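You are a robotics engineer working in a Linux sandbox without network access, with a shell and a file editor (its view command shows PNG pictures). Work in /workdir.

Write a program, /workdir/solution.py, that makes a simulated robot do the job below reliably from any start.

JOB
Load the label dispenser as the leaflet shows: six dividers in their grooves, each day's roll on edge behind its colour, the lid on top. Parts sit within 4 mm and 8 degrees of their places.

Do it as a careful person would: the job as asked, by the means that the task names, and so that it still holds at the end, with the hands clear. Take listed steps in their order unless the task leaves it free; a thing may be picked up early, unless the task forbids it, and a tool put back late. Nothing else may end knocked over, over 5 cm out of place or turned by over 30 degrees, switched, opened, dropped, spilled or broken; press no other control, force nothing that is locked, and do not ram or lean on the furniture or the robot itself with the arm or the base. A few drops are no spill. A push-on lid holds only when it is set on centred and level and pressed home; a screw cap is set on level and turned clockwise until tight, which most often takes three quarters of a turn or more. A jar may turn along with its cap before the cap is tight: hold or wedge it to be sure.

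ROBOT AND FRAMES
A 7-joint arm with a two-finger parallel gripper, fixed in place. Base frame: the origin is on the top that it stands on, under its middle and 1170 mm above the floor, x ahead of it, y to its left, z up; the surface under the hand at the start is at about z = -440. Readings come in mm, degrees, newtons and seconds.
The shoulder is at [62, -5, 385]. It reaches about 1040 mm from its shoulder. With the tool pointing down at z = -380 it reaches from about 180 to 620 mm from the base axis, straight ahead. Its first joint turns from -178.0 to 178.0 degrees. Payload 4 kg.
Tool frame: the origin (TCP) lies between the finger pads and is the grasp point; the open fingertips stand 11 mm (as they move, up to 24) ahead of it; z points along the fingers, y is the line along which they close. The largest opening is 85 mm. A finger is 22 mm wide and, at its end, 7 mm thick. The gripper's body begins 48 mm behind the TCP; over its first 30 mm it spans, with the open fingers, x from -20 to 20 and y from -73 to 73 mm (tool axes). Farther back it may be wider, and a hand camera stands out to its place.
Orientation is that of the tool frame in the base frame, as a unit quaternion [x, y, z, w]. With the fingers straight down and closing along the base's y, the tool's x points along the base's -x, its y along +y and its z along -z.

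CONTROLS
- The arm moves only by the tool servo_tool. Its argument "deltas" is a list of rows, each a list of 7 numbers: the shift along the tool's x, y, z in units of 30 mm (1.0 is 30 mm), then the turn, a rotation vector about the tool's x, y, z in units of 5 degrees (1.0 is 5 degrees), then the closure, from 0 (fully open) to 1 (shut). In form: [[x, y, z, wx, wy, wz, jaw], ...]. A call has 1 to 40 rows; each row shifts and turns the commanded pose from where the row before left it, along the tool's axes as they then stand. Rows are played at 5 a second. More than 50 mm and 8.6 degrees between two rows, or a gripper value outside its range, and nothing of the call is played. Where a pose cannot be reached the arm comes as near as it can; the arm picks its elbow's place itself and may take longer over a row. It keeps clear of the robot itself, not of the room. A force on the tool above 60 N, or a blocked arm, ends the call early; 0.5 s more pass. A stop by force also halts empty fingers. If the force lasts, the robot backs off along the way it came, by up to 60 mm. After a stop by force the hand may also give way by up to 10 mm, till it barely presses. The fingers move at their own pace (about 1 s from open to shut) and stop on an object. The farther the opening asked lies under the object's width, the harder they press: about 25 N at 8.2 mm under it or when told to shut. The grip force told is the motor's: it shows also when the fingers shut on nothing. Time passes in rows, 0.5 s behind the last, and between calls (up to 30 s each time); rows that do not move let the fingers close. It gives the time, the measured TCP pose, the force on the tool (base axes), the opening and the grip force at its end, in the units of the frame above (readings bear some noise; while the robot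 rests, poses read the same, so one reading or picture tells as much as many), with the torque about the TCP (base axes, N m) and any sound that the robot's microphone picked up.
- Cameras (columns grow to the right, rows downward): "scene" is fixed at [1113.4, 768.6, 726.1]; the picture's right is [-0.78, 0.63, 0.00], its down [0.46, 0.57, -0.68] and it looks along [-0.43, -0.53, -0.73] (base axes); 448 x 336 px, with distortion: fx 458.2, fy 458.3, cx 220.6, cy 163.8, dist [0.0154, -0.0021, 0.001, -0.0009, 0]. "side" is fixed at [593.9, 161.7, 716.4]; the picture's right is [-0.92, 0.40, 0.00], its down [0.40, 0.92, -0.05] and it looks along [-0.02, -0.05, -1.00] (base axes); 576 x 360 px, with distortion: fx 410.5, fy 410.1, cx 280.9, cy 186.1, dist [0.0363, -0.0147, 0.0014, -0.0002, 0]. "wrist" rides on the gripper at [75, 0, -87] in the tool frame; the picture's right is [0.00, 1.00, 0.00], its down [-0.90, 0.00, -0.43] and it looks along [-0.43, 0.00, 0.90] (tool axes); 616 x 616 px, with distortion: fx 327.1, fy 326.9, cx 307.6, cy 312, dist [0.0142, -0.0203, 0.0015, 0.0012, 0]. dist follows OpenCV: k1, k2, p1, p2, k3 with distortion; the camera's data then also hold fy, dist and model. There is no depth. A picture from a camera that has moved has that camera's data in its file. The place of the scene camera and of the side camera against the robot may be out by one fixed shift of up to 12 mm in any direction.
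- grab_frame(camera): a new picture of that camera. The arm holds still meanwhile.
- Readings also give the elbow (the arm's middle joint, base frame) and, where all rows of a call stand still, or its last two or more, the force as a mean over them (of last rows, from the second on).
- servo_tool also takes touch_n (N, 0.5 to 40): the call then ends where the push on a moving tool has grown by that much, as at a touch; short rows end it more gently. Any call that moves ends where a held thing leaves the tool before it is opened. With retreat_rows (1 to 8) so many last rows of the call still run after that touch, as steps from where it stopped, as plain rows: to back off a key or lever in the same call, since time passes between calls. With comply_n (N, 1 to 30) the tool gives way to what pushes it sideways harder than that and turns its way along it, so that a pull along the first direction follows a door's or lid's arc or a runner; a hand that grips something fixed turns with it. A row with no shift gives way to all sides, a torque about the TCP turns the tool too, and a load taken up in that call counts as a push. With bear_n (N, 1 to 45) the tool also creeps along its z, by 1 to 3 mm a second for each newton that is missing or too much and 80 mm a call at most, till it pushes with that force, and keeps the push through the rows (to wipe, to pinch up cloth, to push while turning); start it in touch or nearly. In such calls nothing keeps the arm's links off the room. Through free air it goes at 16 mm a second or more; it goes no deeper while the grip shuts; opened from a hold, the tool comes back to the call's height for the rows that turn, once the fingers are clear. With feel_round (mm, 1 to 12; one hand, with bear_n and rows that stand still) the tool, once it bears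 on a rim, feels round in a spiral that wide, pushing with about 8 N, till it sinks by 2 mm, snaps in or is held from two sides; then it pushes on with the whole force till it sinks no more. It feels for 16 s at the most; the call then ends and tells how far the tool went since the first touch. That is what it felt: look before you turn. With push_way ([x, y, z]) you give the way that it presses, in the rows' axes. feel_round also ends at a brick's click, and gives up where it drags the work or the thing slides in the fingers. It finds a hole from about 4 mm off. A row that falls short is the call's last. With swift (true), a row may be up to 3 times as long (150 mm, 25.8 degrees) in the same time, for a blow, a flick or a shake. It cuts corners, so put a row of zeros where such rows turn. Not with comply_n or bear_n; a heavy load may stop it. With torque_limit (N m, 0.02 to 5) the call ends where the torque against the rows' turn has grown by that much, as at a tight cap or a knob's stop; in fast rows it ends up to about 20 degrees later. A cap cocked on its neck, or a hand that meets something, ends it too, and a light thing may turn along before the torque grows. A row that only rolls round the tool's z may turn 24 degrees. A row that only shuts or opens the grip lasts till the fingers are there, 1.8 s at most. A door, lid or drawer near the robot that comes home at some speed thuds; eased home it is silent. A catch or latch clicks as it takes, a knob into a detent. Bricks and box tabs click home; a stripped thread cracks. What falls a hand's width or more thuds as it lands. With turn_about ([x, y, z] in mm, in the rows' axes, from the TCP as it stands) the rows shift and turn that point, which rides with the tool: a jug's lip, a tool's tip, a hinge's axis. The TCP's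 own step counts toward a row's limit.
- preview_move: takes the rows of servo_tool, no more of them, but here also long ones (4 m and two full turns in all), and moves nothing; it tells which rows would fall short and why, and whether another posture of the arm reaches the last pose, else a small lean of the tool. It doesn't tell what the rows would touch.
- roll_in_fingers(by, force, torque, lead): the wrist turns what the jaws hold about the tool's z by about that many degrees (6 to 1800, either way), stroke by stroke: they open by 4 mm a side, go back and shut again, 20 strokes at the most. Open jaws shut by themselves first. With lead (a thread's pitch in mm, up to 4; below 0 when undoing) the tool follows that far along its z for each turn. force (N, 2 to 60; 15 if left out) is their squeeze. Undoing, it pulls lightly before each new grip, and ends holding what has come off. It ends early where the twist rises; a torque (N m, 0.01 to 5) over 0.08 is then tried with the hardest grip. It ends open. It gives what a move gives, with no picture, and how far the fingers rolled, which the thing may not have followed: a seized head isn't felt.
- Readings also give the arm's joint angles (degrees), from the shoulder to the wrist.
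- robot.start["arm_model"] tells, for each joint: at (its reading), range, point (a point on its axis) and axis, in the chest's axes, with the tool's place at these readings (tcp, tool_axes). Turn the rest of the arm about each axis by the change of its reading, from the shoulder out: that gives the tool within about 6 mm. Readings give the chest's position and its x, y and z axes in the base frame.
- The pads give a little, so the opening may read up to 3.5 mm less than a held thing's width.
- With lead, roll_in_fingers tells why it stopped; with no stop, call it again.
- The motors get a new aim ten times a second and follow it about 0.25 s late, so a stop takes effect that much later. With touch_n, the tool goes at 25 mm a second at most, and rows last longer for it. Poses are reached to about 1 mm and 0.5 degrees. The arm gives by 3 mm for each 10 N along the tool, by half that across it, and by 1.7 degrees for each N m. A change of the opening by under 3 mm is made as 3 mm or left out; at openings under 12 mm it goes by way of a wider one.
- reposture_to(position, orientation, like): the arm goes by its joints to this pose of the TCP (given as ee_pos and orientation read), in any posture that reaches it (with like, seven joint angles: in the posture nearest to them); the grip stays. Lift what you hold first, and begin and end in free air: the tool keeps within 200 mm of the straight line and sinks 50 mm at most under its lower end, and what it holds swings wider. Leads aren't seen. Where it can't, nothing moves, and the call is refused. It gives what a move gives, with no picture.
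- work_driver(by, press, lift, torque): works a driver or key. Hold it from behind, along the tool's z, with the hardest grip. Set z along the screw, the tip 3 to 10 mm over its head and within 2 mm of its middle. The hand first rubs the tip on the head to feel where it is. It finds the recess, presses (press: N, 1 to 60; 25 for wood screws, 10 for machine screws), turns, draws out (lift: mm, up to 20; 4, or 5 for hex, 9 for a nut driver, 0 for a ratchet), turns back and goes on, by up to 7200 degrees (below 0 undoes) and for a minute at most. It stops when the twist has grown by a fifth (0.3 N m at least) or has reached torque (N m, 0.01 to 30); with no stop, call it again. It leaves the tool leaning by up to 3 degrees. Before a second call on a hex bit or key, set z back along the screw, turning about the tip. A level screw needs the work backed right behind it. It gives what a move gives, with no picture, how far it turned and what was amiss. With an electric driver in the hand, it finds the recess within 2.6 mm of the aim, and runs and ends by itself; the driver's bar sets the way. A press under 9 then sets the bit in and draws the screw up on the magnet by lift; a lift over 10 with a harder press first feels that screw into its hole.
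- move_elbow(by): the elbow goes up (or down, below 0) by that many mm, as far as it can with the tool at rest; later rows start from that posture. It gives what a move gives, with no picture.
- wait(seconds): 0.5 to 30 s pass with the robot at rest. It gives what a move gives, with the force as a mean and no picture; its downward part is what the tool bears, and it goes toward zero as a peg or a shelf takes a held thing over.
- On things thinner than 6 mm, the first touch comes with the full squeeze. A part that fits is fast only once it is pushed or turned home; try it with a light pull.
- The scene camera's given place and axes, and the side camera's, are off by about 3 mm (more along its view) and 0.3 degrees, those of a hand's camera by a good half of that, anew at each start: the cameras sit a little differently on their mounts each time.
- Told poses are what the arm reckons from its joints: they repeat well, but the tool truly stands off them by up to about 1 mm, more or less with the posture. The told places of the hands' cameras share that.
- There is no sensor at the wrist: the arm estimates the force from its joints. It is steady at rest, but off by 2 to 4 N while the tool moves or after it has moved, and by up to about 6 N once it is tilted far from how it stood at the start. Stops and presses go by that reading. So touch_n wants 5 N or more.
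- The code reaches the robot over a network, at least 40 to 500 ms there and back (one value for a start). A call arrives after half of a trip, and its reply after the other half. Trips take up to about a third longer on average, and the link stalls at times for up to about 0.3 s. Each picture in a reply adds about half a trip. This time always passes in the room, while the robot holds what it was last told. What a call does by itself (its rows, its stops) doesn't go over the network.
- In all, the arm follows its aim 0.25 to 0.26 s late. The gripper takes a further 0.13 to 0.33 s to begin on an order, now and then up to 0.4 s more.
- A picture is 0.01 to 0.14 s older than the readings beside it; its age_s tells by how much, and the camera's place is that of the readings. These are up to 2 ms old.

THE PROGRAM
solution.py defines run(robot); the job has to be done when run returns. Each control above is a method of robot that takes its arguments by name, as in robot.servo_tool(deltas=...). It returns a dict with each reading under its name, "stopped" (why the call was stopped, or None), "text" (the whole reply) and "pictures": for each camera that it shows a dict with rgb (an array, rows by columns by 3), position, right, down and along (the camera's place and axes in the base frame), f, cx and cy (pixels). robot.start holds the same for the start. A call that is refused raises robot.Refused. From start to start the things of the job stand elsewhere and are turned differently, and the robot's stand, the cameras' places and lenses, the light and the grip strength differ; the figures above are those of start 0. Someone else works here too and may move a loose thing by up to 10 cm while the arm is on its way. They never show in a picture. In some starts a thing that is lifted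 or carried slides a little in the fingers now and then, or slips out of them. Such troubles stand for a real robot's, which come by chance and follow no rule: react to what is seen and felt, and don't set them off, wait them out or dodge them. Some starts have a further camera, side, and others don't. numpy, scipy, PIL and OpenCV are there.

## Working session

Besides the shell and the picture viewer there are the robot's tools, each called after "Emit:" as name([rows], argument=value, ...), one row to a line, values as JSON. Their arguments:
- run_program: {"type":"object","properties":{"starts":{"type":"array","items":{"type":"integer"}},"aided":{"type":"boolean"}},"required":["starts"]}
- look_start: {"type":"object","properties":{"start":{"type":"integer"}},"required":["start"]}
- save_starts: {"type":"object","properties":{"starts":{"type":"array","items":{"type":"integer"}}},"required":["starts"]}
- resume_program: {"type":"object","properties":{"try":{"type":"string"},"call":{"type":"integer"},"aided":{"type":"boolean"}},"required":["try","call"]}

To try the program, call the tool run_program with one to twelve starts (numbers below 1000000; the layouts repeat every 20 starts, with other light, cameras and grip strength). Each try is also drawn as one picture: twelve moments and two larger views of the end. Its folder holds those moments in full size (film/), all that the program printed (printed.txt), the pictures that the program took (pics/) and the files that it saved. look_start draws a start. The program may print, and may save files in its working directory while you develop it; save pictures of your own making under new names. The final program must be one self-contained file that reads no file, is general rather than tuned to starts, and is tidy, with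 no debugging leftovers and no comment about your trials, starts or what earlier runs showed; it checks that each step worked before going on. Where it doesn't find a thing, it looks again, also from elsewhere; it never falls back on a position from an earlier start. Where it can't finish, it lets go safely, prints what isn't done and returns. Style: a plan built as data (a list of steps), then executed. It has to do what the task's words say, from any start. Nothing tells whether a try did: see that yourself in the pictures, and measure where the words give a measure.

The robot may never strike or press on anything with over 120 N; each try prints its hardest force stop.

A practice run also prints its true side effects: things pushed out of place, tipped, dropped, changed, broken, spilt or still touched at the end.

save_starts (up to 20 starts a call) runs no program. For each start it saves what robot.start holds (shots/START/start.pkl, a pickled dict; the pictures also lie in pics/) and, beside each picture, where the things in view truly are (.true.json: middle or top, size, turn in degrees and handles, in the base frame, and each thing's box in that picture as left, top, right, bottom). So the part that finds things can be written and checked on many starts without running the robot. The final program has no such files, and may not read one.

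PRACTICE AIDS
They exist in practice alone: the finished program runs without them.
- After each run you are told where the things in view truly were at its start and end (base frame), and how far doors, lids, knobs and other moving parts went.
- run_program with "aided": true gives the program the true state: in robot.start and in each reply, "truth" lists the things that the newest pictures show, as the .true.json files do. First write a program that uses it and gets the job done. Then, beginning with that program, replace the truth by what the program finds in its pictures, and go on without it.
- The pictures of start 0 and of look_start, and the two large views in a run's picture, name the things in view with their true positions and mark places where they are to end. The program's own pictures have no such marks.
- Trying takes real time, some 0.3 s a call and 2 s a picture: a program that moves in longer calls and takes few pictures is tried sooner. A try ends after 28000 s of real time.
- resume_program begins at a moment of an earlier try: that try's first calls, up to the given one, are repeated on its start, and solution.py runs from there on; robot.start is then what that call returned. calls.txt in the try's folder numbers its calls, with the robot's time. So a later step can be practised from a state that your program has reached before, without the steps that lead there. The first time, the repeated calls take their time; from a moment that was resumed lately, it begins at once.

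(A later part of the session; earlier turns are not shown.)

```bash
cd /workdir && ls && wc -l src/*.py && cat build.sh && cat src/a_base.py src/b_shapes.py
```

```text
build.sh
dr.py
dv.py
ev.py
ev2.py
ev3.py
fing.py
geo.py
geo2.py
lg.py
mask.py
mot.py
old
pics
q1.py
q2.py
q3.py
q4.py
q5.py
q6.py
reach.py
runs
shots
solution.py
src
st.py
start0
sub.py
t1.py
t2.py
t3.py
t4.py
t5.py
t6.py
t7.py
t8.py
t9.py
tools.py
v
   91 src/a_base.py
  162 src/b_shapes.py
  200 src/c_view.py
   35 src/c_z_held.py
  145 src/c_zz_find.py
  173 src/c_zzz_fallen.py
  133 src/d_arm.py
  262 src/e_bench.py
  213 src/f_grips.py
  293 src/g_job.py
   38 src/z_dev.py
 1745 total
#!/bin/bash
# build.sh dev | final
cd /workdir
if [ "$1" = final ]; then python - <<'P'
import glob,re
t="\n\n".join(open(f).read().strip("\n")+"\n" for f in sorted(glob.glob('src/[a-y]_*.py')))
t="".join(l for l in t.splitlines(True) if not re.match(r'\s*note\(',l))
open('solution.py','w').write(t)
P
else python - <<'P'
import glob
open('solution.py','w').write("\n\n".join(open(f).read().strip("\n")+"\n" for f in sorted(glob.glob('src/[a-z]_*.py'))))
P
fi
python -c "import solution" && wc -l solution.py
"""Loads the day label dispenser: six dividers, seven rolls, the lid.

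Lengths are in mm and angles in degrees. A pose is a 4 x 4 matrix. Every part is found by
matching a model of its edges to the pictures, and is looked at again before it is taken,
while it is held, and after it has been let go.
"""
import copy
import functools
import itertools
from dataclasses import dataclass, field, replace

import cv2
import numpy as np
from scipy.ndimage import binary_opening, distance_transform_edt, maximum_filter
from scipy.optimize import linear_sum_assignment
from scipy.spatial.distance import cdist
from scipy.spatial.transform import Rotation

X, Y, Z = np.eye(3)

# The dispenser. Its x runs from Monday to Sunday, its y from the colour strip to the back.
PITCH, FLOOR, RIM, END_TOP = 32.0, 5.0, 22.6, 70.0
DIVIDER_WIDTH, DIVIDER_HEIGHT = 75.0, 60.0
ROLL_RADIUS, ROLL_WIDTH, CORE_RADIUS = 27.5, 25.0, 19.0
LID_SKIRT, LID_TOP, HANDLE_TOP = 10.0, 13.5, 36.0
PLATE = 6.0
DAY_COLOURS = {
    "Monday": (50, 115, 210), "Tuesday": (240, 215, 30), "Wednesday": (230, 55, 50),
    "Thursday": (150, 85, 45), "Friday": (65, 180, 85), "Saturday": (245, 145, 45),
    "Sunday": (45, 40, 40),
}
DAYS = list(DAY_COLOURS)


class Trouble(Exception):
    """A step went wrong in a way that another attempt may put right."""


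# ---------------------------------------------------------------------------- poses

def unit(vector):
    return vector / np.linalg.norm(vector, axis=-1, keepdims=True)


def wrap(angle, period=360.0):
    return (angle + period / 2) % period - period / 2


def bearing(vector):
    return float(np.degrees(np.arctan2(vector[1], vector[0])))


def level(yaw):
    return np.array([np.cos(np.radians(yaw)), np.sin(np.radians(yaw)), 0.0])


def pose_of(position=(0, 0, 0), turn=(0, 0, 0)):
    """A pose from a position and a rotation vector or matrix."""
    pose = np.eye(4)
    turn = np.asarray(turn, float)
    pose[:3, :3] = turn if turn.ndim == 2 else Rotation.from_rotvec(turn, degrees=True).as_matrix()
    pose[:3, 3] = position
    return pose


def turn_of(pose):
    return Rotation.from_matrix(pose[:3, :3]).as_rotvec(degrees=True)


def inverse(pose):
    return pose_of(-pose[:3, :3].T @ pose[:3, 3], pose[:3, :3].T)


def apply(pose, points):
    return np.asarray(points, float) @ pose[:3, :3].T + pose[:3, 3]


def shifted(pose, by):
    return pose_of(by) @ pose


def turned(pose, turn, pivot):
    return pose_of(pivot, turn) @ pose_of(-np.asarray(pivot)) @ pose


def apart(one, other):
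    """The distance and the angle between two poses."""
    between = inverse(one) @ other
    return np.linalg.norm(between[:3, 3]), np.linalg.norm(turn_of(between))


# ---------------------------------------------------------------------------- models

@dataclass(eq=False)
class Shape:
    """Points on a thing's edges, and convex solids that hide what lies behind them.

    A point with a surface normal lies on a rounded side: it is an edge only on the outline.
    """
    points: np.ndarray
    tangents: np.ndarray
    weights: np.ndarray
    normals: np.ndarray
    solids: list


def make_shape(edges, solids, spacing=3.0):
    """edges holds (start, end, weight) or (start, end, weight, surface normal)."""
    samples = []
    for start, end, weight, *normal in edges:
        start, run = np.asarray(start, float), np.subtract(end, start)
        count = max(1, round(np.linalg.norm(run) / spacing))
        samples += [(start + run * (k + 0.5) / count, unit(run), weight, normal[0] if normal else 0 * X)
                    for k in range(count)]
    return Shape(*(np.array(column, float) for column in zip(*samples)), solids)


def block(corner, opposite, margin=0.3):
    return np.eye(3), np.minimum(corner, opposite) + margin, np.maximum(corner, opposite) - margin


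def chain(points, weight=1.0):
    return [(a, b, weight) for a, b in zip(points, points[1:])]


def rectangle(x, y, half_x, half_y, z, weight=1.0):
    corners = [(-1, -1), (1, -1), (1, 1), (-1, 1), (-1, -1)]
    return chain([(x + i * half_x, y + j * half_y, z) for i, j in corners], weight)


def upright(angle):
    return np.roll(level(angle), 1)


def circle(x, radius, weight=1.0):
    return chain([x * X + radius * upright(a) for a in np.linspace(0, 360, 49)], weight)


def dispenser_shape():
    edges, solids = [], [block((-111, -41.5, 0), (111, 41.5, FLOOR))]
    for side in (-1, 1):
        edges += [((side * x, -40, END_TOP), (side * x, 40, END_TOP), 2) for x in (111, 113.6)]
        edges += [((-111, side * y, RIM), (111, side * y, RIM), 1) for y in (38.4, 41.5)]
        edges += [((side * 112.3, y, RIM), (side * 112.3, y, END_TOP), 0.5) for y in (-42, 42)]
        edges += [((side * 111, -30, FLOOR), (side * 111, 30, FLOOR), 0.5)]
        solids += [block((side * 111, -41.8, 0), (side * 113.6, 41.8, END_TOP)),
                   block((-111, side * 38.4, 0), (111, side * 41.5, RIM))]
        for x in PITCH * np.arange(-3, 4):
            edges += [((x - 10, side * y, 8.2), (x + 10, side * y, 8.2), 0.5) for y in (15.1, 17.9)]
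            edges += [((x + dx, side * 15.1, 8.2), (x + dx, side * 17.9, 8.2), 3) for dx in (-10.8, 10.8)]
        for x, dx in itertools.product(PITCH * np.arange(-2.5, 3), (-3.2, 3.2)):
            edges += [((x + dx, side * 32.8, RIM), (x + dx, side * 38.2, RIM), 1)]
    return make_shape(edges, solids)


def divider_corner(side, up):
    """The centre and the radius of one of a divider's corners."""
    radius = 8.0 if up > 0 else 0.5
    return np.array([0, side * (DIVIDER_WIDTH / 2 - radius), up * (DIVIDER_HEIGHT / 2 - radius)]), radius


def divider_shape():
    """Its x is its normal and its origin its middle."""
    outline, edges = [], []
    for quarter, corner in enumerate([(1, 1), (-1, 1), (-1, -1), (1, -1)]):
        centre, radius = divider_corner(*corner)
        outline += [centre + radius * upright(90 * quarter + a) for a in ((0, 30, 60, 90) if radius > 1 else (45,))]
        for normal in (upright(90 * quarter + a) for a in range(5, 90, 10)):
            edges.append((centre + radius * normal - X, centre + radius * normal + X, 8, normal))
    edges += [edge for x in (-1.5, 1.5) for edge in chain([p + x * X for p in outline + outline[:1]])]
    normals = np.array([X, Y, Z, unit(Z + Y), unit(Z - Y)])
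    extents = np.array([p + x * X for p in outline for x in (-1.5, 1.5)]) @ normals.T
    return make_shape(edges, [(normals, extents.min(0) + 0.25, extents.max(0) - 0.25)], 2.5)


def roll_shape():
    """Its x is its axis and its origin its middle."""
    edges = [(ROLL_RADIUS * n - 11 * X, ROLL_RADIUS * n + 11 * X, 1, n) for n in map(upright, range(0, 360, 10))]
    for side in (-1, 1):
        edges += circle(side * 12.5, ROLL_RADIUS, 0.6) + circle(side * 11.0, ROLL_RADIUS + 0.2)
        edges += circle(side * 12.9, CORE_RADIUS, 1.5)
    normals = np.array([X] + [upright(a) for a in range(0, 180, 15)])
    half = np.array([ROLL_WIDTH / 2 - 0.2] + [ROLL_RADIUS - 0.4] * 12)
    return make_shape(edges, [(normals, -half, half)], 4.0)


def lid_shape():
    """Its x is its length and its origin the middle of its lower rim."""
    edges = rectangle(0, 0, 118.3, 45.7, LID_TOP) + rectangle(0, 0, 118.5, 46, 0, 0.4)
    edges += rectangle(0, 0, 29.5, 6.2, HANDLE_TOP - 0.8) + rectangle(0, 0, 29.5, 7, LID_TOP + 1.2)
    return make_shape(edges, [block((-118.3, -45.7, 0), (118.3, 45.7, LID_TOP)),
                              block((-29.5, -6.2, 0), (29.5, 6.2, HANDLE_TOP - 0.8))], 4.0)


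def holder_shape(half_x, half_y, slots, ribs):
    """A plate with ribs (y, half length, half width, top) at each slot. Its origin lies under its middle."""
    edges = rectangle(0, 0, half_x, half_y, PLATE, 2)
    for slot, (y, half_length, half_width, top) in itertools.product(slots, ribs):
        edges += rectangle(slot[0, 3], slot[1, 3] + y, half_length, half_width, top, 0.5)
    return make_shape(edges, [block((-half_x, -half_y, 0), (half_x, half_y, PLATE))])


def joined(members):
    """One shape out of several (shape, pose) pairs."""
    columns = [(apply(pose, shape.points), shape.tangents @ pose[:3, :3].T, shape.weights, shape.normals @ pose[:3, :3].T)
               for shape, pose in members]
    solids = []
    for shape, pose in members:
        for normals, low, high in shape.solids:
            normals = normals @ pose[:3, :3].T
            solids.append((normals, low + normals @ pose[:3, 3], high + normals @ pose[:3, 3]))
    return Shape(*map(np.concatenate, zip(*columns)), solids)


def fingertip(opening):
    """How far the fingertips stand ahead of the TCP."""
    return 24.2 - 57 * (1 - np.sqrt(1 - (opening / 114 - 0.087) ** 2))


def hand_solids(opening):
    tip, gap = fingertip(opening), opening / 2
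    solids = [block((-17, -42, -170), (17, 42, -49))]
    for side in (-1, 1):
        solids += [block((-12.3, side * (gap - 0.8), tip + 1.2), (12.3, side * (gap + 8.5), tip - 39)),
                   block((-10, side * gap, tip - 9), (10, side * (gap + 15), tip - 39)),
                   block((-21, side * (0.6 * gap + 2), tip - 50), (21, side * (gap + 22), -100)),
                   block((-20, side * (gap + 2), tip - 33), (20, side * (gap + 17), -100)),
                   block((-15, side * (gap + 2), tip - 41), (15, side * 85, -100))]
    return solids


@functools.lru_cache
def hand_shape(opening):
    """The fingers, the gripper, its camera and the wrist, as boxes that must not meet anything."""
    tip, gap = fingertip(opening), opening / 2
    boxes = [((-20, -38, -48), (20, 38, -80)), ((-43, -43, -80), (43, 43, -135)), ((30, -48, -79), (100, 48, -125)),
             ((-50, -50, -135), (50, 50, -230)), ((-80, -80, -230), (80, 80, -380))]
    for side, (near, far) in itertools.product((-1, 1), [(0, 10), (10, 20), (20, 33), (33, 50), (50, 65), (65, 105)]):
        half = 11 if far <= 33 else 20
        boxes.append(((-half, side * gap * (far <= 50), tip - near), (half, side * min(gap + 0.8 + 0.62 * far, 73), tip - far)))
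    edges = [(a, b, 1) for box in boxes for a, b in itertools.combinations(itertools.product(*zip(*box)), 2)
             if np.count_nonzero(np.subtract(a, b)) == 1]
    near_tips = make_shape([edge for edge in edges if edge[0][2] > tip - 34], [], 2.5)
    rest = make_shape([edge for edge in edges if edge[0][2] <= tip - 34], [block(*box, 0) for box in boxes], 14)
    return joined([(near_tips, np.eye(4)), (rest, np.eye(4))])


DISPENSER, DIVIDER, ROLL, LID = dispenser_shape(), divider_shape(), roll_shape(), lid_shape()
RACK_SLOTS = [pose_of((33 * x, 0, PLATE + DIVIDER_HEIGHT / 2)) for x in np.arange(-2.5, 3)]
TRAY_SLOTS = [pose_of((28 * x, 88 * y, PLATE + ROLL_RADIUS))
              for y in (-1, 0, 1) for x in range(abs(y) - 2, 3, 2)]
RACK = holder_shape(94.5, 45, RACK_SLOTS, [(0, 4, 22.5, 17)])
TRAY = holder_shape(75.5, 115.3, TRAY_SLOTS, [(y, 13.5, 1.5, 10) for y in (-16.5, 16.5)])
```

```bash
cd /workdir && cat src/g_job.py src/z_dev.py
```

```text
# ---------------------------------------------------------------------------- handling

NUDGES = sorted(itertools.product((0, 0.9, -0.9, 1.8, -1.8), (0, 1.1, -1.1, 2.2, -2.2, 3.3, -3.3)),
                key=lambda nudge: np.hypot(2.6 * nudge[0], nudge[1]))[:23]
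TOUCH = 7.0


def sits(pose, goal):
    distance, angle = apart(pose, goal)
    return distance < 3.5 and angle < 6


class Loader:
    """Takes parts and sets them into the dispenser."""

    def __init__(self, arm, bench):
        self.arm, self.bench, self.planner = arm, bench, Planner(arm, bench)
        self.part, self.grip, self.held, self.origin = None, None, None, None

    def follow(self, thing, view):
        """Makes sure that a thing stands where it stood. If it has been moved, learns where to and starts anew."""
        found = self.bench.track(thing, view)
        distance, angle = apart(thing.pose, found.pose)
        if found.merit < FOUND:
            self.bench.overviews = []
            if self.part is not None:
                self.put_back()
            self.bench.find(thing, thing.position)
            raise Trouble(f"the {thing.name} had to be looked for")
        thing.move_to(found.pose)
        if distance > 12 or angle > 6:
            raise Trouble(f"the {thing.name} has been moved")

    def backed_off(self, part, grip):
        """The tool's pose from which it goes straight at a part."""
        points = apply(inverse(grip.take), part.shape.points)
        nearest = points[np.abs(points[:, :2]).max(1) < 40, 2].min()
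        return part.pose @ grip.take @ pose_of((nearest - fingertip(grip.width) - 24) * Z)

    def approach(self, part, grip):
        """Goes to a part, and makes sure from afar and from near that it stands where it stood."""
        arm, bench, holder = self.arm, self.bench, self.bench.holder_of(part) or part
        aside = part.pose[:3, 0] * np.sign(part.pose[:3, 0] @ (bench.dispenser.position - part.position))
        arm.opening = grip.opening
        bench.travel(bench.above(shifted(part.pose @ grip.take, 50 * aside)))
        views = [arm.view()]
        self.follow(holder, views[0])
        arm.move(arm.reachable(shifted(self.backed_off(part, grip), 25 * aside)))
        views.append(arm.view())
        self.follow(holder, views[1])
        found = fit(part.shape, part.pose, views, (1.5, 1.5, 0.4, 0.3, 0.3, 1.5), bench.bodies(part))
        note("part", part.name, found)
        if found.merit < 0.8 * FOUND:
            part.astray = True
            raise Trouble(f"the {part.name} is not where it was")
        part.pose = found.pose
        arm.move(self.backed_off(part, grip))

    def take(self, part, grip):
        arm, bench = self.arm, self.bench
        if part.astray:
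            arm.opening = grip.opening
            bench.travel(self.backed_off(part, grip))
        else:
            self.approach(part, grip)
        start, tool, part.astray = arm.aim, part.pose @ grip.take, True
        short = arm.feel(tool, 8)
        note("down", short)
        if grip.width > 55 and self.planner.gap(part, tool, grip.width) < 1.5:
            advance = fingertip(grip.width) - fingertip(grip.opening)
            arm.feel(tool @ pose_of((advance + 3) * Z), 6, 2)
            note("ground", inverse(tool) @ arm.pose, advance)
            arm.move(arm.aim @ pose_of(-advance * Z))
        if short > 4:
            arm.move(start, stride=12)
            raise Trouble(f"the fingers met something above the {part.name}")
        arm.grip(0)
        note("gripped", arm.width)
        if not max(1, grip.width - 4) < arm.width < grip.width + 2:
            arm.grip(grip.opening)
            arm.move(start, stride=12)
            raise Trouble(f"the fingers missed the {part.name}")
        holder = bench.holder_of(part)
        if holder:
            holder.contents.remove(part)
        self.part, self.grip, self.held, self.origin = part, grip, inverse(grip.hold), arm.aim
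        arm.move(shifted(arm.aim, 22 * Z), stride=8)

    def still_held(self):
        return self.part is not None and self.arm.width > max(1, self.grip.width - 5)

    def look_in_hand(self):
        """A picture in which the held part is measured anew, since it may have slid."""
        part, view = self.part, self.arm.view()
        if not self.still_held():
            raise Trouble(f"the {part.name} has slipped out of the fingers")
        taken = inverse(self.grip.hold)
        if part.shape is DIVIDER:
            measured = divider_in_hand(view, taken)
        else:
            fits = [fit(part.shape, view.tool @ taken @ pose_of(-drop * Z), [view], KINDS[part.shape].in_hand_spread) for drop in (0, 6)]
            found = max(fits, key=lambda found: found.merit)
            note("hand fit", found)
            measured = inverse(view.tool) @ found.pose if found.merit > 0.8 * FOUND else self.held
        distance, angle = apart(self.held, measured)
        if distance > 2.3 or angle > 2:
            self.held = measured
        part.pose = view.tool @ self.held
        note("held", part.name, inverse(taken) @ self.held, part.pose, inverse(taken) @ measured)
        return view

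    def sighting_pose(self, pose):
        """A pose above the given one from which the held part hides little of the dispenser."""
        if self.part.shape is not LID:
            return self.bench.above(pose)
        across = self.bench.dispenser.pose[:3, 1]
        return self.bench.above(shifted(pose, (150 if abs(pose[:3, 1] @ across) > 0.7 else 100) * across), 240)

    def set_in(self, place):
        """Lowers the held part into its place by touch, and lets go once it is all the way down."""
        arm, bench, part, kind = self.arm, self.bench, self.part, KINDS[self.part.shape]
        dispenser = bench.dispenser

        def tool_at(x, y, z):
            return dispenser.pose @ pose_of((x, y, z)) @ place @ inverse(self.held)

        bench.travel(self.sighting_pose(tool_at(0, 0, 0)))
        view = self.look_in_hand()
        known = dispenser.pose
        self.follow(dispenser, view)
        self.refine_dispenser(view)
        if part.shape is LID and apart(known, dispenser.pose)[0] < 4:
            dispenser.move_to(known)
        bench.travel(bench.above(tool_at(0, 0, 0)))
        for x, y in NUDGES:
            arm.move(tool_at(x, y, kind.entry + 20))
            view = self.look_in_hand()
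            if part.shape is not LID:
                self.follow(dispenser, view)
                self.refine_dispenser(view)
            arm.move(tool_at(x, y, kind.entry + 12))
            short = arm.feel(tool_at(x, y, -2), TOUCH) - 2
            note("seat", part.name, (x, y), short, arm.state["wrist_force"])
            if short < kind.slack:
                part.pose = dispenser.pose @ place
                dispenser.contents.append(part)
                return self.let_go(min(self.grip.width + kind.release, FULL_OPENING), 42)
            arm.move(shifted(arm.aim, 10 * Z), stride=8)
        self.put_back()
        raise Trouble(f"the {part.name} does not go in")

    def refine_dispenser(self, view):
        dispenser = self.bench.dispenser
        found = fit(DISPENSER, dispenser.pose, [view], (1, 1, 0.3, 0.05, 0.05, 0.5), self.bench.bodies(dispenser))
        note("refine", found)
        if found.merit > 0.8 * FOUND:
            dispenser.move_to(found.pose)

    def let_go(self, opening, retreat):
        self.arm.grip(opening)
        self.part = None
        self.arm.move(self.arm.aim @ pose_of(-retreat * Z), stride=12)

    def set_down(self, tool):
        """Lowers the held part by touch to where the tool is at about this pose, and lets go."""
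        self.arm.move(shifted(tool, 14 * Z), stride=12)
        short = self.arm.feel(shifted(tool, -4 * Z), 5, 2)
        note("set down", short)
        self.part.pose = self.arm.pose @ self.held
        self.let_go(self.grip.opening, 55)

    def put_back(self):
        """Returns the held part to where it was taken."""
        tool = self.origin @ inverse(self.grip.hold) @ inverse(self.held)
        self.bench.travel(shifted(tool, 45 * Z))
        self.set_down(tool)

    def rearrange(self, part):
        """Brings a part that lies badly to a bare spot, upright if the hand can manage it."""
        arm = self.arm
        grip, station = self.planner.transfer(part)
        self.take(part, grip)
        self.bench.travel(shifted(station @ grip.hold, 40 * Z))
        view = arm.view()
        found = fit(part.shape, view.tool @ self.held, [view], SKETCHES[part.shape].spread)
        note("loose", found, grip.hold @ inverse(view.tool) @ found.pose)
        if found.merit > FOUND and grip.width > 3:
            self.held = inverse(view.tool) @ found.pose
        self.set_down(station @ inverse(self.held))

    def check(self, part, place):
        """Looks whether a part that has been let go sits in its place."""
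        arm, bench, views = self.arm, self.bench, []
        above = bench.above(arm.aim, 240 if part.shape is LID else CLEAR_HEIGHT)
        for aside in (45, -45):
            bench.travel(arm.reachable(shifted(above, aside * bench.dispenser.pose[:3, 0])))
            views.append(arm.view())
            if part.shape is not LID:
                self.follow(bench.dispenser, views[-1])
                self.refine_dispenser(views[-1])
            goal = bench.dispenser.pose @ place
            spread = (1.2, 2, 2, 0 if part.shape is ROLL else 2, 1.5, 1)
            fits = [fit(part.shape, shifted(goal, high * Z), views, spread, bench.bodies(part)) for high in (0, 9, 18)]
            found = max(fits, key=lambda found: found.merit - 0.01 * apart(found.pose, goal)[0])
            note("check", part.name, found, inverse(goal) @ found.pose)
            if found.merit > 0.8 * FOUND and sits(found.pose, goal):
                return
        raise Trouble(f"the {part.name} does not sit in its place")

    def load(self, part, place):
        """Brings a part into its place from wherever it is."""
        bench = self.bench
        for _ in range(5):
            if part.astray and self.part is None:
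                bench.locate(part)
                if sits(part.pose, bench.dispenser.pose @ place):
                    return bench.dispenser.contents.append(part)
            grip = self.grip if self.part else self.planner.loading_grip(part, bench.dispenser.pose @ place)
            if grip:
                if self.part is None:
                    self.take(part, grip)
                self.set_in(place)
                return self.check(part, place)
            if not part.astray:
                part.astray = True
                continue
            self.rearrange(part)
        raise Trouble(f"the {part.name} is not to be gripped as it has to be")

    def load_divider(self, k):
        self.load(self.bench.dividers[k], pose_of((PITCH * (k - 2.5), 0, FLOOR + DIVIDER_HEIGHT / 2)))

    def load_roll(self, k):
        self.load(self.bench.rolls[k], pose_of((PITCH * (k - 3), 0, FLOOR + ROLL_RADIUS)))

    def load_lid(self):
        self.load(self.bench.lid, pose_of((END_TOP - LID_SKIRT) * Z))

    def recover(self):
        """After trouble: notes a part that has slipped, puts back one that cannot be loaded as it is held, and rises."""
        if self.part is not None and not self.still_held():
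            self.part.pose, self.part = self.arm.pose @ self.held, None
        elif self.part is not None and not any(self.grip is grip for grip in KINDS[self.part.shape].grips):
            self.put_back()
        self.stand_clear()

    def stand_clear(self):
        if self.bench.table is not None and self.arm.aim[2, 3] < self.bench.table + CLEAR_HEIGHT:
            self.arm.move(self.bench.above(self.arm.aim), stride=16)


# ---------------------------------------------------------------------------- the plan

ATTEMPTS = 5


@dataclass
class Step:
    title: str
    action: callable
    arguments: tuple = ()


def make_plan(bench, loader):
    return [
        Step("find the dispenser", bench.find_dispenser),
        Step("read the colour strip", bench.read_strip),
        Step("find the rolls", bench.find_rolls),
        Step("find the lid", bench.find_lid),
        Step("find the dividers", bench.find_dividers),
        *(Step(f"stand divider {k + 1} in its groove", loader.load_divider, (k,)) for k in range(6)),
        *(Step(f"stand the {day} roll in its bay", loader.load_roll, (k,)) for k, day in enumerate(DAYS)),
        Step("put the lid on", loader.load_lid),
        Step("take the hand clear", loader.stand_clear),
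    ]


def run(robot):
    arm = Arm(robot)
    bench = Bench(arm)
    loader = Loader(arm, bench)
    for step in make_plan(bench, loader):
        note("step", step.title)
        for _ in range(ATTEMPTS):
            try:
                step.action(*step.arguments)
                break
            except Trouble as trouble:
                print(f"To {step.title}: {trouble}.")
                note("TROUBLE", str(trouble))
                loader.recover()
        else:
            return
import pickle as _pickle, time as _time, traceback as _tb
_LOG = []
_ROBOT = [None]


def note(*args):
    _LOG.append(("note", _ROBOT[0].n, [("fit", a.pose, a.support, a.count) if isinstance(a, Fit) else a for a in args]))


def _pack(pictures):
    return {c: {**p, "rgb": cv2.imencode(".png", np.asarray(p["rgb"]))[1]} for c, p in (pictures or {}).items()}


class _Proxy:
    def __init__(self, robot):
        self._r, self.start, self.Refused, self.n = robot, robot.start, robot.Refused, 0

    def __getattr__(self, name):
        def call(**kw):
            self.n += 1
            r = getattr(self._r, name)(**kw)
            _LOG.append((name, self.n, kw, {k: v for k, v in r.items() if k != "pictures"}, _pack(r.get("pictures"))))
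            return r
        return call


_run = run


def run(robot):
    _ROBOT[0] = _Proxy(robot)
    _LOG.append(("start", 0, {}, {k: v for k, v in robot.start.items() if k != "pictures"}, _pack(robot.start.get("pictures"))))
    try:
        _run(_ROBOT[0])
    except Exception:
        print(_tb.format_exc()[-700:])
    finally:
        _pickle.dump(_LOG, open("log.pkl", "wb"))
```

```bash
cd /workdir && cat src/c_view.py src/c_z_held.py src/c_zz_find.py
```

```text
# ---------------------------------------------------------------------------- pictures

WRIST_MOUNT = pose_of((75, 0, -86.8), np.array([[0, -0.90259, -0.43051], [1, 0, 0], [0, -0.43051, 0.90259]]))


def hidden(points, eye, bodies):
    """Which points lie behind one of the (pose, solids) bodies."""
    behind = np.zeros(len(points), bool)
    for pose, solids in bodies:
        back = inverse(pose)
        local, local_eye = apply(back, points), apply(back, eye)
        for normals, low, high in solids:
            start = local @ normals.T
            run = normals @ local_eye - start + 1e-9
            a, b = (low - start) / run, (high - start) / run
            enter, leave = np.minimum(a, b).max(1), np.maximum(a, b).min(1)
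            behind |= (enter < leave) & (leave > 0) & (enter < 1)
    return behind


class View:
    """A picture with its camera. A wrist view also knows where the hand is in it."""

    def __init__(self, picture, mount=None, opening=85.0):
        axes = np.array([picture["right"], picture["down"], picture["along"]], float).T
        self.pose = pose_of(picture["position"], Rotation.from_matrix(axes).as_matrix())
        self.rgb = np.asarray(picture["rgb"], np.float32)[..., :3].copy()
        self.focal = np.array([picture["f"], picture.get("fy", picture["f"])], float)
        self.centre = np.array([picture["cx"], picture["cy"]], float)
        self.lens = np.array(picture.get("dist", np.zeros(5)), float)
        self.tool, self.hand = None, []
        if mount is not None:
            self.tool = self.pose @ inverse(WRIST_MOUNT)
            self.pose = self.tool @ mount
            self.hand = [(self.tool, hand_solids(opening))]

    @property
    def eye(self):
        return self.pose[:3, 3]

    def moved_to(self, tool, opening):
        """The same wrist camera with the tool at another pose, to tell what it would see from there."""
        view = copy.copy(self)
        view.pose, view.tool, view.hand = tool @ inverse(self.tool) @ self.pose, tool, [(tool, hand_solids(opening))]
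        return view

    def project(self, points):
        """The pixels of points, and whether each lies in the picture."""
        local = (points - self.eye) @ self.pose[:3, :3]
        depth = np.maximum(local[..., 2], 1.0)
        x, y = np.clip(local[..., 0] / depth, -1.4, 1.4), np.clip(local[..., 1] / depth, -1.4, 1.4)
        k1, k2, p1, p2, k3 = self.lens
        r2 = x * x + y * y
        gain = 1 + r2 * (k1 + r2 * (k2 + r2 * k3))
        pixels = np.stack([x * gain + 2 * p1 * x * y + p2 * (r2 + 2 * x * x),
                           y * gain + 2 * p2 * x * y + p1 * (r2 + 2 * y * y)], -1) * self.focal + self.centre
        inside = (pixels > 3) & (pixels < np.array(self.rgb.shape[1::-1]) - 4)
        return pixels, inside.all(-1) & (local[..., 2] > 20)

    def sample(self, pixels, image=None):
        grid = pixels.reshape(len(pixels), -1, 2).astype(np.float32)
        image = self.rgb if image is None else image
        values = cv2.remap(image, grid, None, cv2.INTER_LINEAR, borderMode=cv2.BORDER_REPLICATE)
        return values.reshape(pixels.shape[:-1] + image.shape[2:])

    def sees(self, points, bodies=()):
        """Which points lie in the picture, behind neither the hand nor one of the bodies."""
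        return self.project(points)[1] & ~hidden(points, self.eye, [*bodies, *self.hand])


# ---------------------------------------------------------------------------- fitting a model

STEP, FOUND = 0.5, 0.45


def contrast(one, other):
    return np.linalg.norm(one - other, axis=-1) / (40 + (one + other).mean(-1) / 2)


def edge_worth(strength):
    return strength ** 2 / (strength ** 2 + 0.12 ** 2)


def on_outline(shape, pose, view):
    """Which of a shape's points make an edge in a view: on a rounded side, only those seen grazing."""
    return np.abs((shape.normals * unit(apply(inverse(pose), view.eye) - shape.points)).sum(1)) < 0.088


@dataclass
class Fit:
    pose: np.ndarray
    support: float = 0.0
    count: int = 0

    @property
    def merit(self):
        """The share of the model's visible points that lie on edges, less if these are few."""
        return self.support * self.count / (self.count + 15)

    @property
    def evidence(self):
        """How many more of its points lie on edges than would by chance."""
        return (self.support - 0.4) * self.count


class EdgeScan:
    """How strong the picture's edges are along the normal through each visible model point."""

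    def __init__(self, shape, pose, views, others, reach):
        points, tangents = apply(pose, shape.points), shape.tangents @ pose[:3, :3].T
        self.offsets = np.arange(-reach, reach + STEP / 2, STEP)
        across = np.arange(-reach - STEP, reach + 1.5 * STEP, STEP)
        nudges = [apply(pose @ pose_of(0.1 * d[:3], 0.1 * d[3:]), shape.points) for d in np.eye(6)]
        strengths, slopes, weights = [np.zeros((0, len(self.offsets)))], [np.zeros((0, 6))], [np.zeros(0)]
        for view in views:
            pixels = view.project(points)[0]
            along = view.project(points + tangents)[0] - pixels
            length = np.linalg.norm(along, axis=1) + 1e-9
            keep = view.sees(points, [(pose, shape.solids), *others])
            keep &= length * np.linalg.norm(points - view.eye, axis=1) > 0.12 * view.focal[0]
            keep &= on_outline(shape, pose, view)
            if not keep.any():
                continue
            pixels, along = pixels[keep], along[keep] / length[keep, None]
            normal = along[:, ::-1] * (1, -1)
            grid = pixels[:, None] + across[:, None] * normal[:, None]
            profile = sum(view.sample(grid + t * along[:, None]) for t in (-1.5, -0.5, 0.5, 1.5)) / 4
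            strengths.append(contrast(profile[:, 2:], profile[:, :-2]))
            slopes.append(np.stack([((view.project(n[keep])[0] - pixels) * normal).sum(1) / 0.1 for n in nudges], 1))
            weights.append(shape.weights[keep])
        self.strength, self.slope, self.weight = map(np.concatenate, (strengths, slopes, weights))
        self.count = len(self.weight)

    def peaks(self):
        """The places of the strength's local maxima, and how much each counts (0 to 1)."""
        left, middle, right = self.strength[:, :-2], self.strength[:, 1:-1], self.strength[:, 2:]
        is_peak = (middle >= left) & (middle > right)
        place = self.offsets[1:-1] + STEP * is_peak * (right - left) / (2 * (2 * middle - left - right) + 1e-9)
        return place, is_peak * edge_worth(middle)

    def search(self, spread):
        """The change of pose, within about twice the spread, that puts most points on edges."""
        random = np.random.default_rng(0)
        stride = max(1, self.count // 350)
        slope, weight = self.slope[::stride], self.weight[::stride]
        place, worth = (a[::stride] for a in self.peaks())
        rows = np.arange(len(slope))
        best = np.zeros((1, 6))
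        for scale, width, keep in ((1.0, 2.5, 24), (0.35, 1.5, 10), (0.12, 0.9, 1)):
            near = np.exp(-0.5 * ((self.offsets[:, None] - self.offsets[1:-1]) / width) ** 2)
            score = np.pad((worth[:, None] * near).max(2), ((0, 0), (1, 1)))
            trials = np.vstack([best, best[random.integers(len(best), size=2500)]
                                + scale * spread * random.standard_normal((2500, 6))])
            columns = np.rint((trials @ slope.T - self.offsets[0]) / STEP).astype(int) + 1
            total = score[rows, np.clip(columns, 0, score.shape[1] - 1)] @ weight / weight.sum()
            total -= 0.004 * ((trials / (spread + 1e-9)) ** 2).sum(1)
            best = trials[np.argsort(-total)[:keep]]
        return best[0]


def fit(shape, guess, views, spread, others=()):
    """Fits a shape to views. spread: how far off each of the guess's own six axes may be."""
    spread = np.asarray(spread, float)
    scan = EdgeScan(shape, guess, views, others, 2)
    if scan.count < 12:
        return Fit(guess)
    reach = np.clip(np.ceil(2.5 * np.percentile(np.linalg.norm(scan.slope * spread, axis=1), 80)), 4, 40)
    change = EdgeScan(shape, guess, views, others, reach).search(spread)
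    stiffness = 1 / (spread + 1e-4) ** 2
    for width in (2.0, 1.3, 0.9, 0.7):
        scan = EdgeScan(shape, guess @ pose_of(change[:3], change[3:]), views, others, 5)
        if scan.count < 12:
            return Fit(guess)
        place, worth = scan.peaks()
        step = np.zeros(6)
        for _ in range(5):
            miss = place - (scan.slope @ step)[:, None]
            vote = worth * np.exp(-0.5 * (miss / width) ** 2)
            share = vote / (vote.sum(1, keepdims=True) + 0.15) * scan.weight[:, None] * 0.3
            normal = scan.slope.T @ (scan.slope * share.sum(1, keepdims=True)) + np.diag(stiffness)
            step += np.linalg.solve(normal, scan.slope.T @ (share * miss).sum(1) - stiffness * (change + step))
        change = change + step
    on_edge = (worth * (np.abs(miss) < 1.1)).max(1)
    return Fit(guess @ pose_of(change[:3], change[3:]), on_edge @ scan.weight / scan.weight.sum(), scan.count)


def calibrate_wrist(pictures):
    """Where the wrist camera truly sits on the tool, from the outline of the open hand."""
    outline = [((11, 43, 8.05), (11, 48.4, 8.05), 2), ((-11, 42.7, 6), (-11, 42.7, -24), 1),
               ((6, 42.5, 11), (-5.4, 42.5, 11), 1), ((11, 48.7, 7), (11, 48.7, 1), 1),
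               ((15, 32, -45.15), (15, 17.5, -62.4), 0.3), ((15, 7.4, -50.75), (15, 13.8, -50.75), 1),
               ((15, 0.4, -52.5), (15, 6.7, -50.85), 1), ((15, 14.15, -51), (15, 14.15, -52.8), 1)]
    to_camera = inverse(WRIST_MOUNT)
    shape = make_shape([(apply(to_camera, np.multiply(a, (1, side, 1))), apply(to_camera, np.multiply(b, (1, side, 1))), w)
                        for a, b, w in outline for side in (-1, 1)], [], 1.0)
    views = [View({**picture, "position": np.zeros(3), "right": X, "down": Y, "along": Z}) for picture in pictures]
    found = fit(shape, np.eye(4), views, (1.3, 1.3, 1.3, 0.12, 0.12, 0.12))
    return WRIST_MOUNT @ inverse(found.pose) if found.support > 0.4 else WRIST_MOUNT


def divider_in_hand(view, held):
    """The pose in the tool of a held divider, from the two ends of its edge, which is all that shows."""
    eye = apply(inverse(view.tool), view.eye) * (1, 0, 1)
    angles = np.arange(-14, 64, 0.1)
    arc = eye + 135 * np.stack([-np.sin(np.radians(angles)), 0 * angles, np.cos(np.radians(angles))], 1)
    left, middle, right = (
        view.sample(view.project(apply(view.tool, arc[:, None] + np.outer(ys, Y)))[0]).mean(1)
        for ys in ((-3.0, -2.5), (-0.6, 0, 0.6), (2.5, 3.0)))

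    def along(line):
        return contrast(np.roll(line, 3, 0), np.roll(line, -3, 0))

    def mean_before(values):
        return np.mean([np.roll(values, k) for k in range(3, 18)], 0)

    across = edge_worth(np.maximum(along(middle) - np.minimum(along(left), along(right)), 0))
    across *= along(middle) / (maximum_filter(along(middle), 9) + 1e-6)
    sides = edge_worth(np.minimum(contrast(middle, left), contrast(middle, right)))
    ending = mean_before(sides) - np.roll(mean_before(sides), -20)
    near = across * (0.7 - 0.3 * ending)
    far = across * (0.8 + 0.2 * ending) * np.clip(mean_before(middle.mean(1)) / 90 - 0.3, 0, 1)

    aside, drop, turn = (a.ravel() for a in np.meshgrid(
        np.arange(-3, 3.1, 0.5), np.arange(-3, 26, 0.25), np.arange(-7, 7.1, 0.25)))
    score = -0.5 * (aside / 0.9) ** 2 - 0.5 * (turn / (0.5 + 0.2 * np.clip(drop, 0, 8))) ** 2
    score -= np.minimum(0.5 * (drop / 1.2) ** 2, np.where(drop > 0, 1.2 + 0.03 * drop, 9))
    to_camera, pivot = np.sign(held[0, 1]), apply(inverse(held), 10 * Z)
    for sign, evidence in ((1, near), (-1, far)):
        corner, radius = divider_corner(sign * to_camera, -sign)
        moved = Rotation.from_rotvec(np.outer(turn, X), degrees=True).apply(corner - pivot) + pivot
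        ray = apply(held, moved + np.outer(aside, Y) - np.outer(drop, Z)) - eye
        tangent = np.arctan2(-ray[:, 0], ray[:, 2]) - sign * np.arcsin(radius / np.linalg.norm(ray, axis=1))
        score += 5 * np.interp(np.degrees(tangent), angles, evidence)
    best = np.argmax(score)
    return held @ turned(pose_of(aside[best] * Y - drop[best] * Z), turn[best] * X, pivot + aside[best] * Y - drop[best] * Z)
# ---------------------------------------------------------------------------- finding things

def ground_grid(centre, half, cell):
    steps = np.arange(-half, half + cell / 2, cell)
    x, y = np.meshgrid(centre[0] + steps, centre[1] + steps)
    return np.stack([x, y, np.full_like(x, centre[2])], -1)


def rectify(view, grid):
    """The picture laid on a grid of points, and which of these it shows."""
    image = view.sample(view.project(grid)[0], cv2.GaussianBlur(view.rgb, (0, 0), 0.8))
    return image, view.sees(grid.reshape(-1, 3)).reshape(grid.shape[:2])


def sight_point(view, height):
    """Where a camera's axis meets a level plane."""
    axis = view.pose[:3, 2]
    return view.eye + axis * (height - view.eye[2]) / axis[2]


def table_height(scene, views, heights):
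    """The height at which the colours of the scene picture agree best with those of other views."""
    def pattern(view, grid):
        image, seen = rectify(view, grid)
        tint = image / (image.sum(2, keepdims=True) + 60)
        tint = np.dstack([tint[..., 0] - tint[..., 2], tint[..., 0] - tint[..., 1]]) * seen[..., None]
        around = cv2.GaussianBlur(tint, (0, 0), 6) / (cv2.GaussianBlur(seen * 1.0, (0, 0), 6) + 1e-6)[..., None]
        return np.tanh((tint - around) / 0.06) * seen[..., None]

    def agreement(height):
        grid = ground_grid(sight_point(scene, height), 420, 10)
        reference = pattern(scene, grid)
        others = [pattern(view, grid) for view in views]
        return sum((reference * other).sum() / np.sqrt((other ** 2).sum() * (reference ** 2).sum() + 1e3) for other in others)

    return float(max(heights, key=agreement))


def directed_edges(image, gain):
    """Twelve maps of how much each pixel looks like an edge, one for each direction."""
    dx, dy = (cv2.Scharr(image, -1, *d) / 16 / (40 + image.mean(2, keepdims=True)) for d in ((1, 0), (0, 1)))
    xx, yy, xy = (dx * dx).sum(2), (dy * dy).sum(2), (dx * dy).sum(2)
    normal, worth = np.arctan2(2 * xy, xx - yy), edge_worth(gain * np.sqrt(xx + yy))
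    return np.array([worth * np.exp(4 * (-np.cos(normal - a) - 1))
                     for a in np.linspace(0, 2 * np.pi, 12, endpoint=False, dtype=np.float32)])


def direction_index(along):
    """Which of these maps holds the edges that run along a vector."""
    return np.rint(np.arctan2(along[..., 1], along[..., 0]) * 12 / np.pi).astype(int) % 12


class EdgeMaps:
    """A view's edges laid on level planes over the table, sorted by their direction."""
    CELL, LAYER = 3.0, 7.0

    def __init__(self, view, centre, half):
        self.view, self.centre, self.half, self.layers = view, np.array(centre, float), half, {}
        self.colour = cv2.GaussianBlur(view.rgb, (0, 0), 0.7)

    def layer(self, index):
        if index not in self.layers:
            grid = ground_grid(self.centre + index * self.LAYER * Z, self.half, self.CELL)
            coarse = grid[::3, ::3]
            seen = self.view.sees(coarse.reshape(-1, 3)).reshape(coarse.shape[:2]).astype(np.uint8)
            seen = cv2.resize(cv2.erode(seen, None), grid.shape[:2], interpolation=cv2.INTER_NEAREST)
            image = self.view.sample(self.view.project(grid)[0], self.colour)
            maps = np.array([cv2.dilate(m, np.ones((2, 2))) for m in directed_edges(image, 0.6)])
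            maps = np.array([cv2.GaussianBlur(m, (0, 0), 0.8) for m in maps - 0.8 * maps.mean(0)])
            self.layers[index] = np.pad(maps * seen, ((0, 0), (50, 50), (50, 50)))
        return self.layers[index]

    def match(self, shape, rest, yaws):
        """For each cell, how well the shape in its resting pose matches there, and at what yaw."""
        points, tangents = apply(rest, shape.points), shape.tangents @ rest[:3, :3].T
        on_top = ~hidden(points, 500 * Z, [(rest, shape.solids)]) & (np.abs(tangents[:, 2]) < 0.5)
        on_top &= np.abs(shape.normals @ rest[2, :3]) < 0.1
        chosen = np.flatnonzero(on_top)[::max(1, on_top.sum() // 130)]
        size = len(self.layer(0)[0]) - 100
        best, best_yaw = np.full((size, size), -1.0), np.zeros((size, size))
        for yaw in yaws:
            total = np.zeros((size, size), np.float32)
            turn = pose_of(turn=yaw * Z)
            for point, direction in zip(apply(turn, points[chosen]), direction_index(apply(turn, tangents[chosen]))):
                column, row = np.rint(point[:2] / self.CELL).astype(int) + 50
                total += self.layer(round(point[2] / self.LAYER))[direction, row:row + size, column:column + size]
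            best_yaw[total > best * len(chosen)] = yaw
            best = np.maximum(best, total / len(chosen))
        return best, best_yaw

    def candidates(self, shape, rest, yaws, count):
        """The poses at which the shape matches best."""
        score, yaw = self.match(shape, rest, yaws)
        grid = ground_grid(self.centre, self.half, self.CELL)
        cells = np.argwhere(score == maximum_filter(score, 9))
        cells = sorted(map(tuple, cells), key=lambda cell: -score[cell])[:count]
        return [pose_of(grid[cell], yaw[cell] * Z) @ rest for cell in cells]


# ---------------------------------------------------------------------------- colours

def ink(view, points, bodies):
    """The colour of a printed surface, apart from its lettering; None if too little of it shows."""
    points = points[view.sees(points, bodies)]
    if len(points) < 20:
        return None
    colours = view.sample(view.project(points)[0])
    purity = colours.max(1) - 2 * colours.min(1)
    return np.median(colours[purity >= np.percentile(purity, 65)], 0)


def roll_colour(view, pose, bodies):
    normals = np.array([upright(a) for a in range(0, 360, 4)])
    normals = normals[normals @ unit(apply(inverse(pose), view.eye)) > 0.45]
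    band = (ROLL_RADIUS * normals[:, None] + np.outer(np.arange(-8, 9, 2), X)).reshape(-1, 3)
    return ink(view, apply(pose, band), bodies)


def strip_patch(bay):
    """Points on one day's field of the colour strip."""
    return np.array([(PITCH * (bay - 3) + x, -41.8, z) for x in range(-12, 13, 2) for z in range(6, 18, 2)])


def tones(colours):
    """A set of colours, freed of the brightness and the cast that they share."""
    logs = np.log(np.array(colours, float) + 0.35 * np.mean(colours))
    return logs - logs.mean(0)


def unlikeness(one, other):
    """How far two colours differ, more by their hue than by their brightness."""
    difference = np.log(one + 25) - np.log(other + 25)
    return difference.std() + 0.2 * abs(difference.mean())


def likeness_to_week(colours):
    """How well seven colours follow those of the days, from -1 to 1."""
    seen, week = tones(colours), tones(list(DAY_COLOURS.values()))
    return (seen * week).sum() / (np.linalg.norm(week) * max(np.linalg.norm(seen), 1.0))


def days_of(colours):
    """The day that each of seven colours stands for."""
    misfit = ((tones(colours)[:, None] - tones(list(DAY_COLOURS.values()))) ** 2).sum(2)
    return linear_sum_assignment(misfit)[1]
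```

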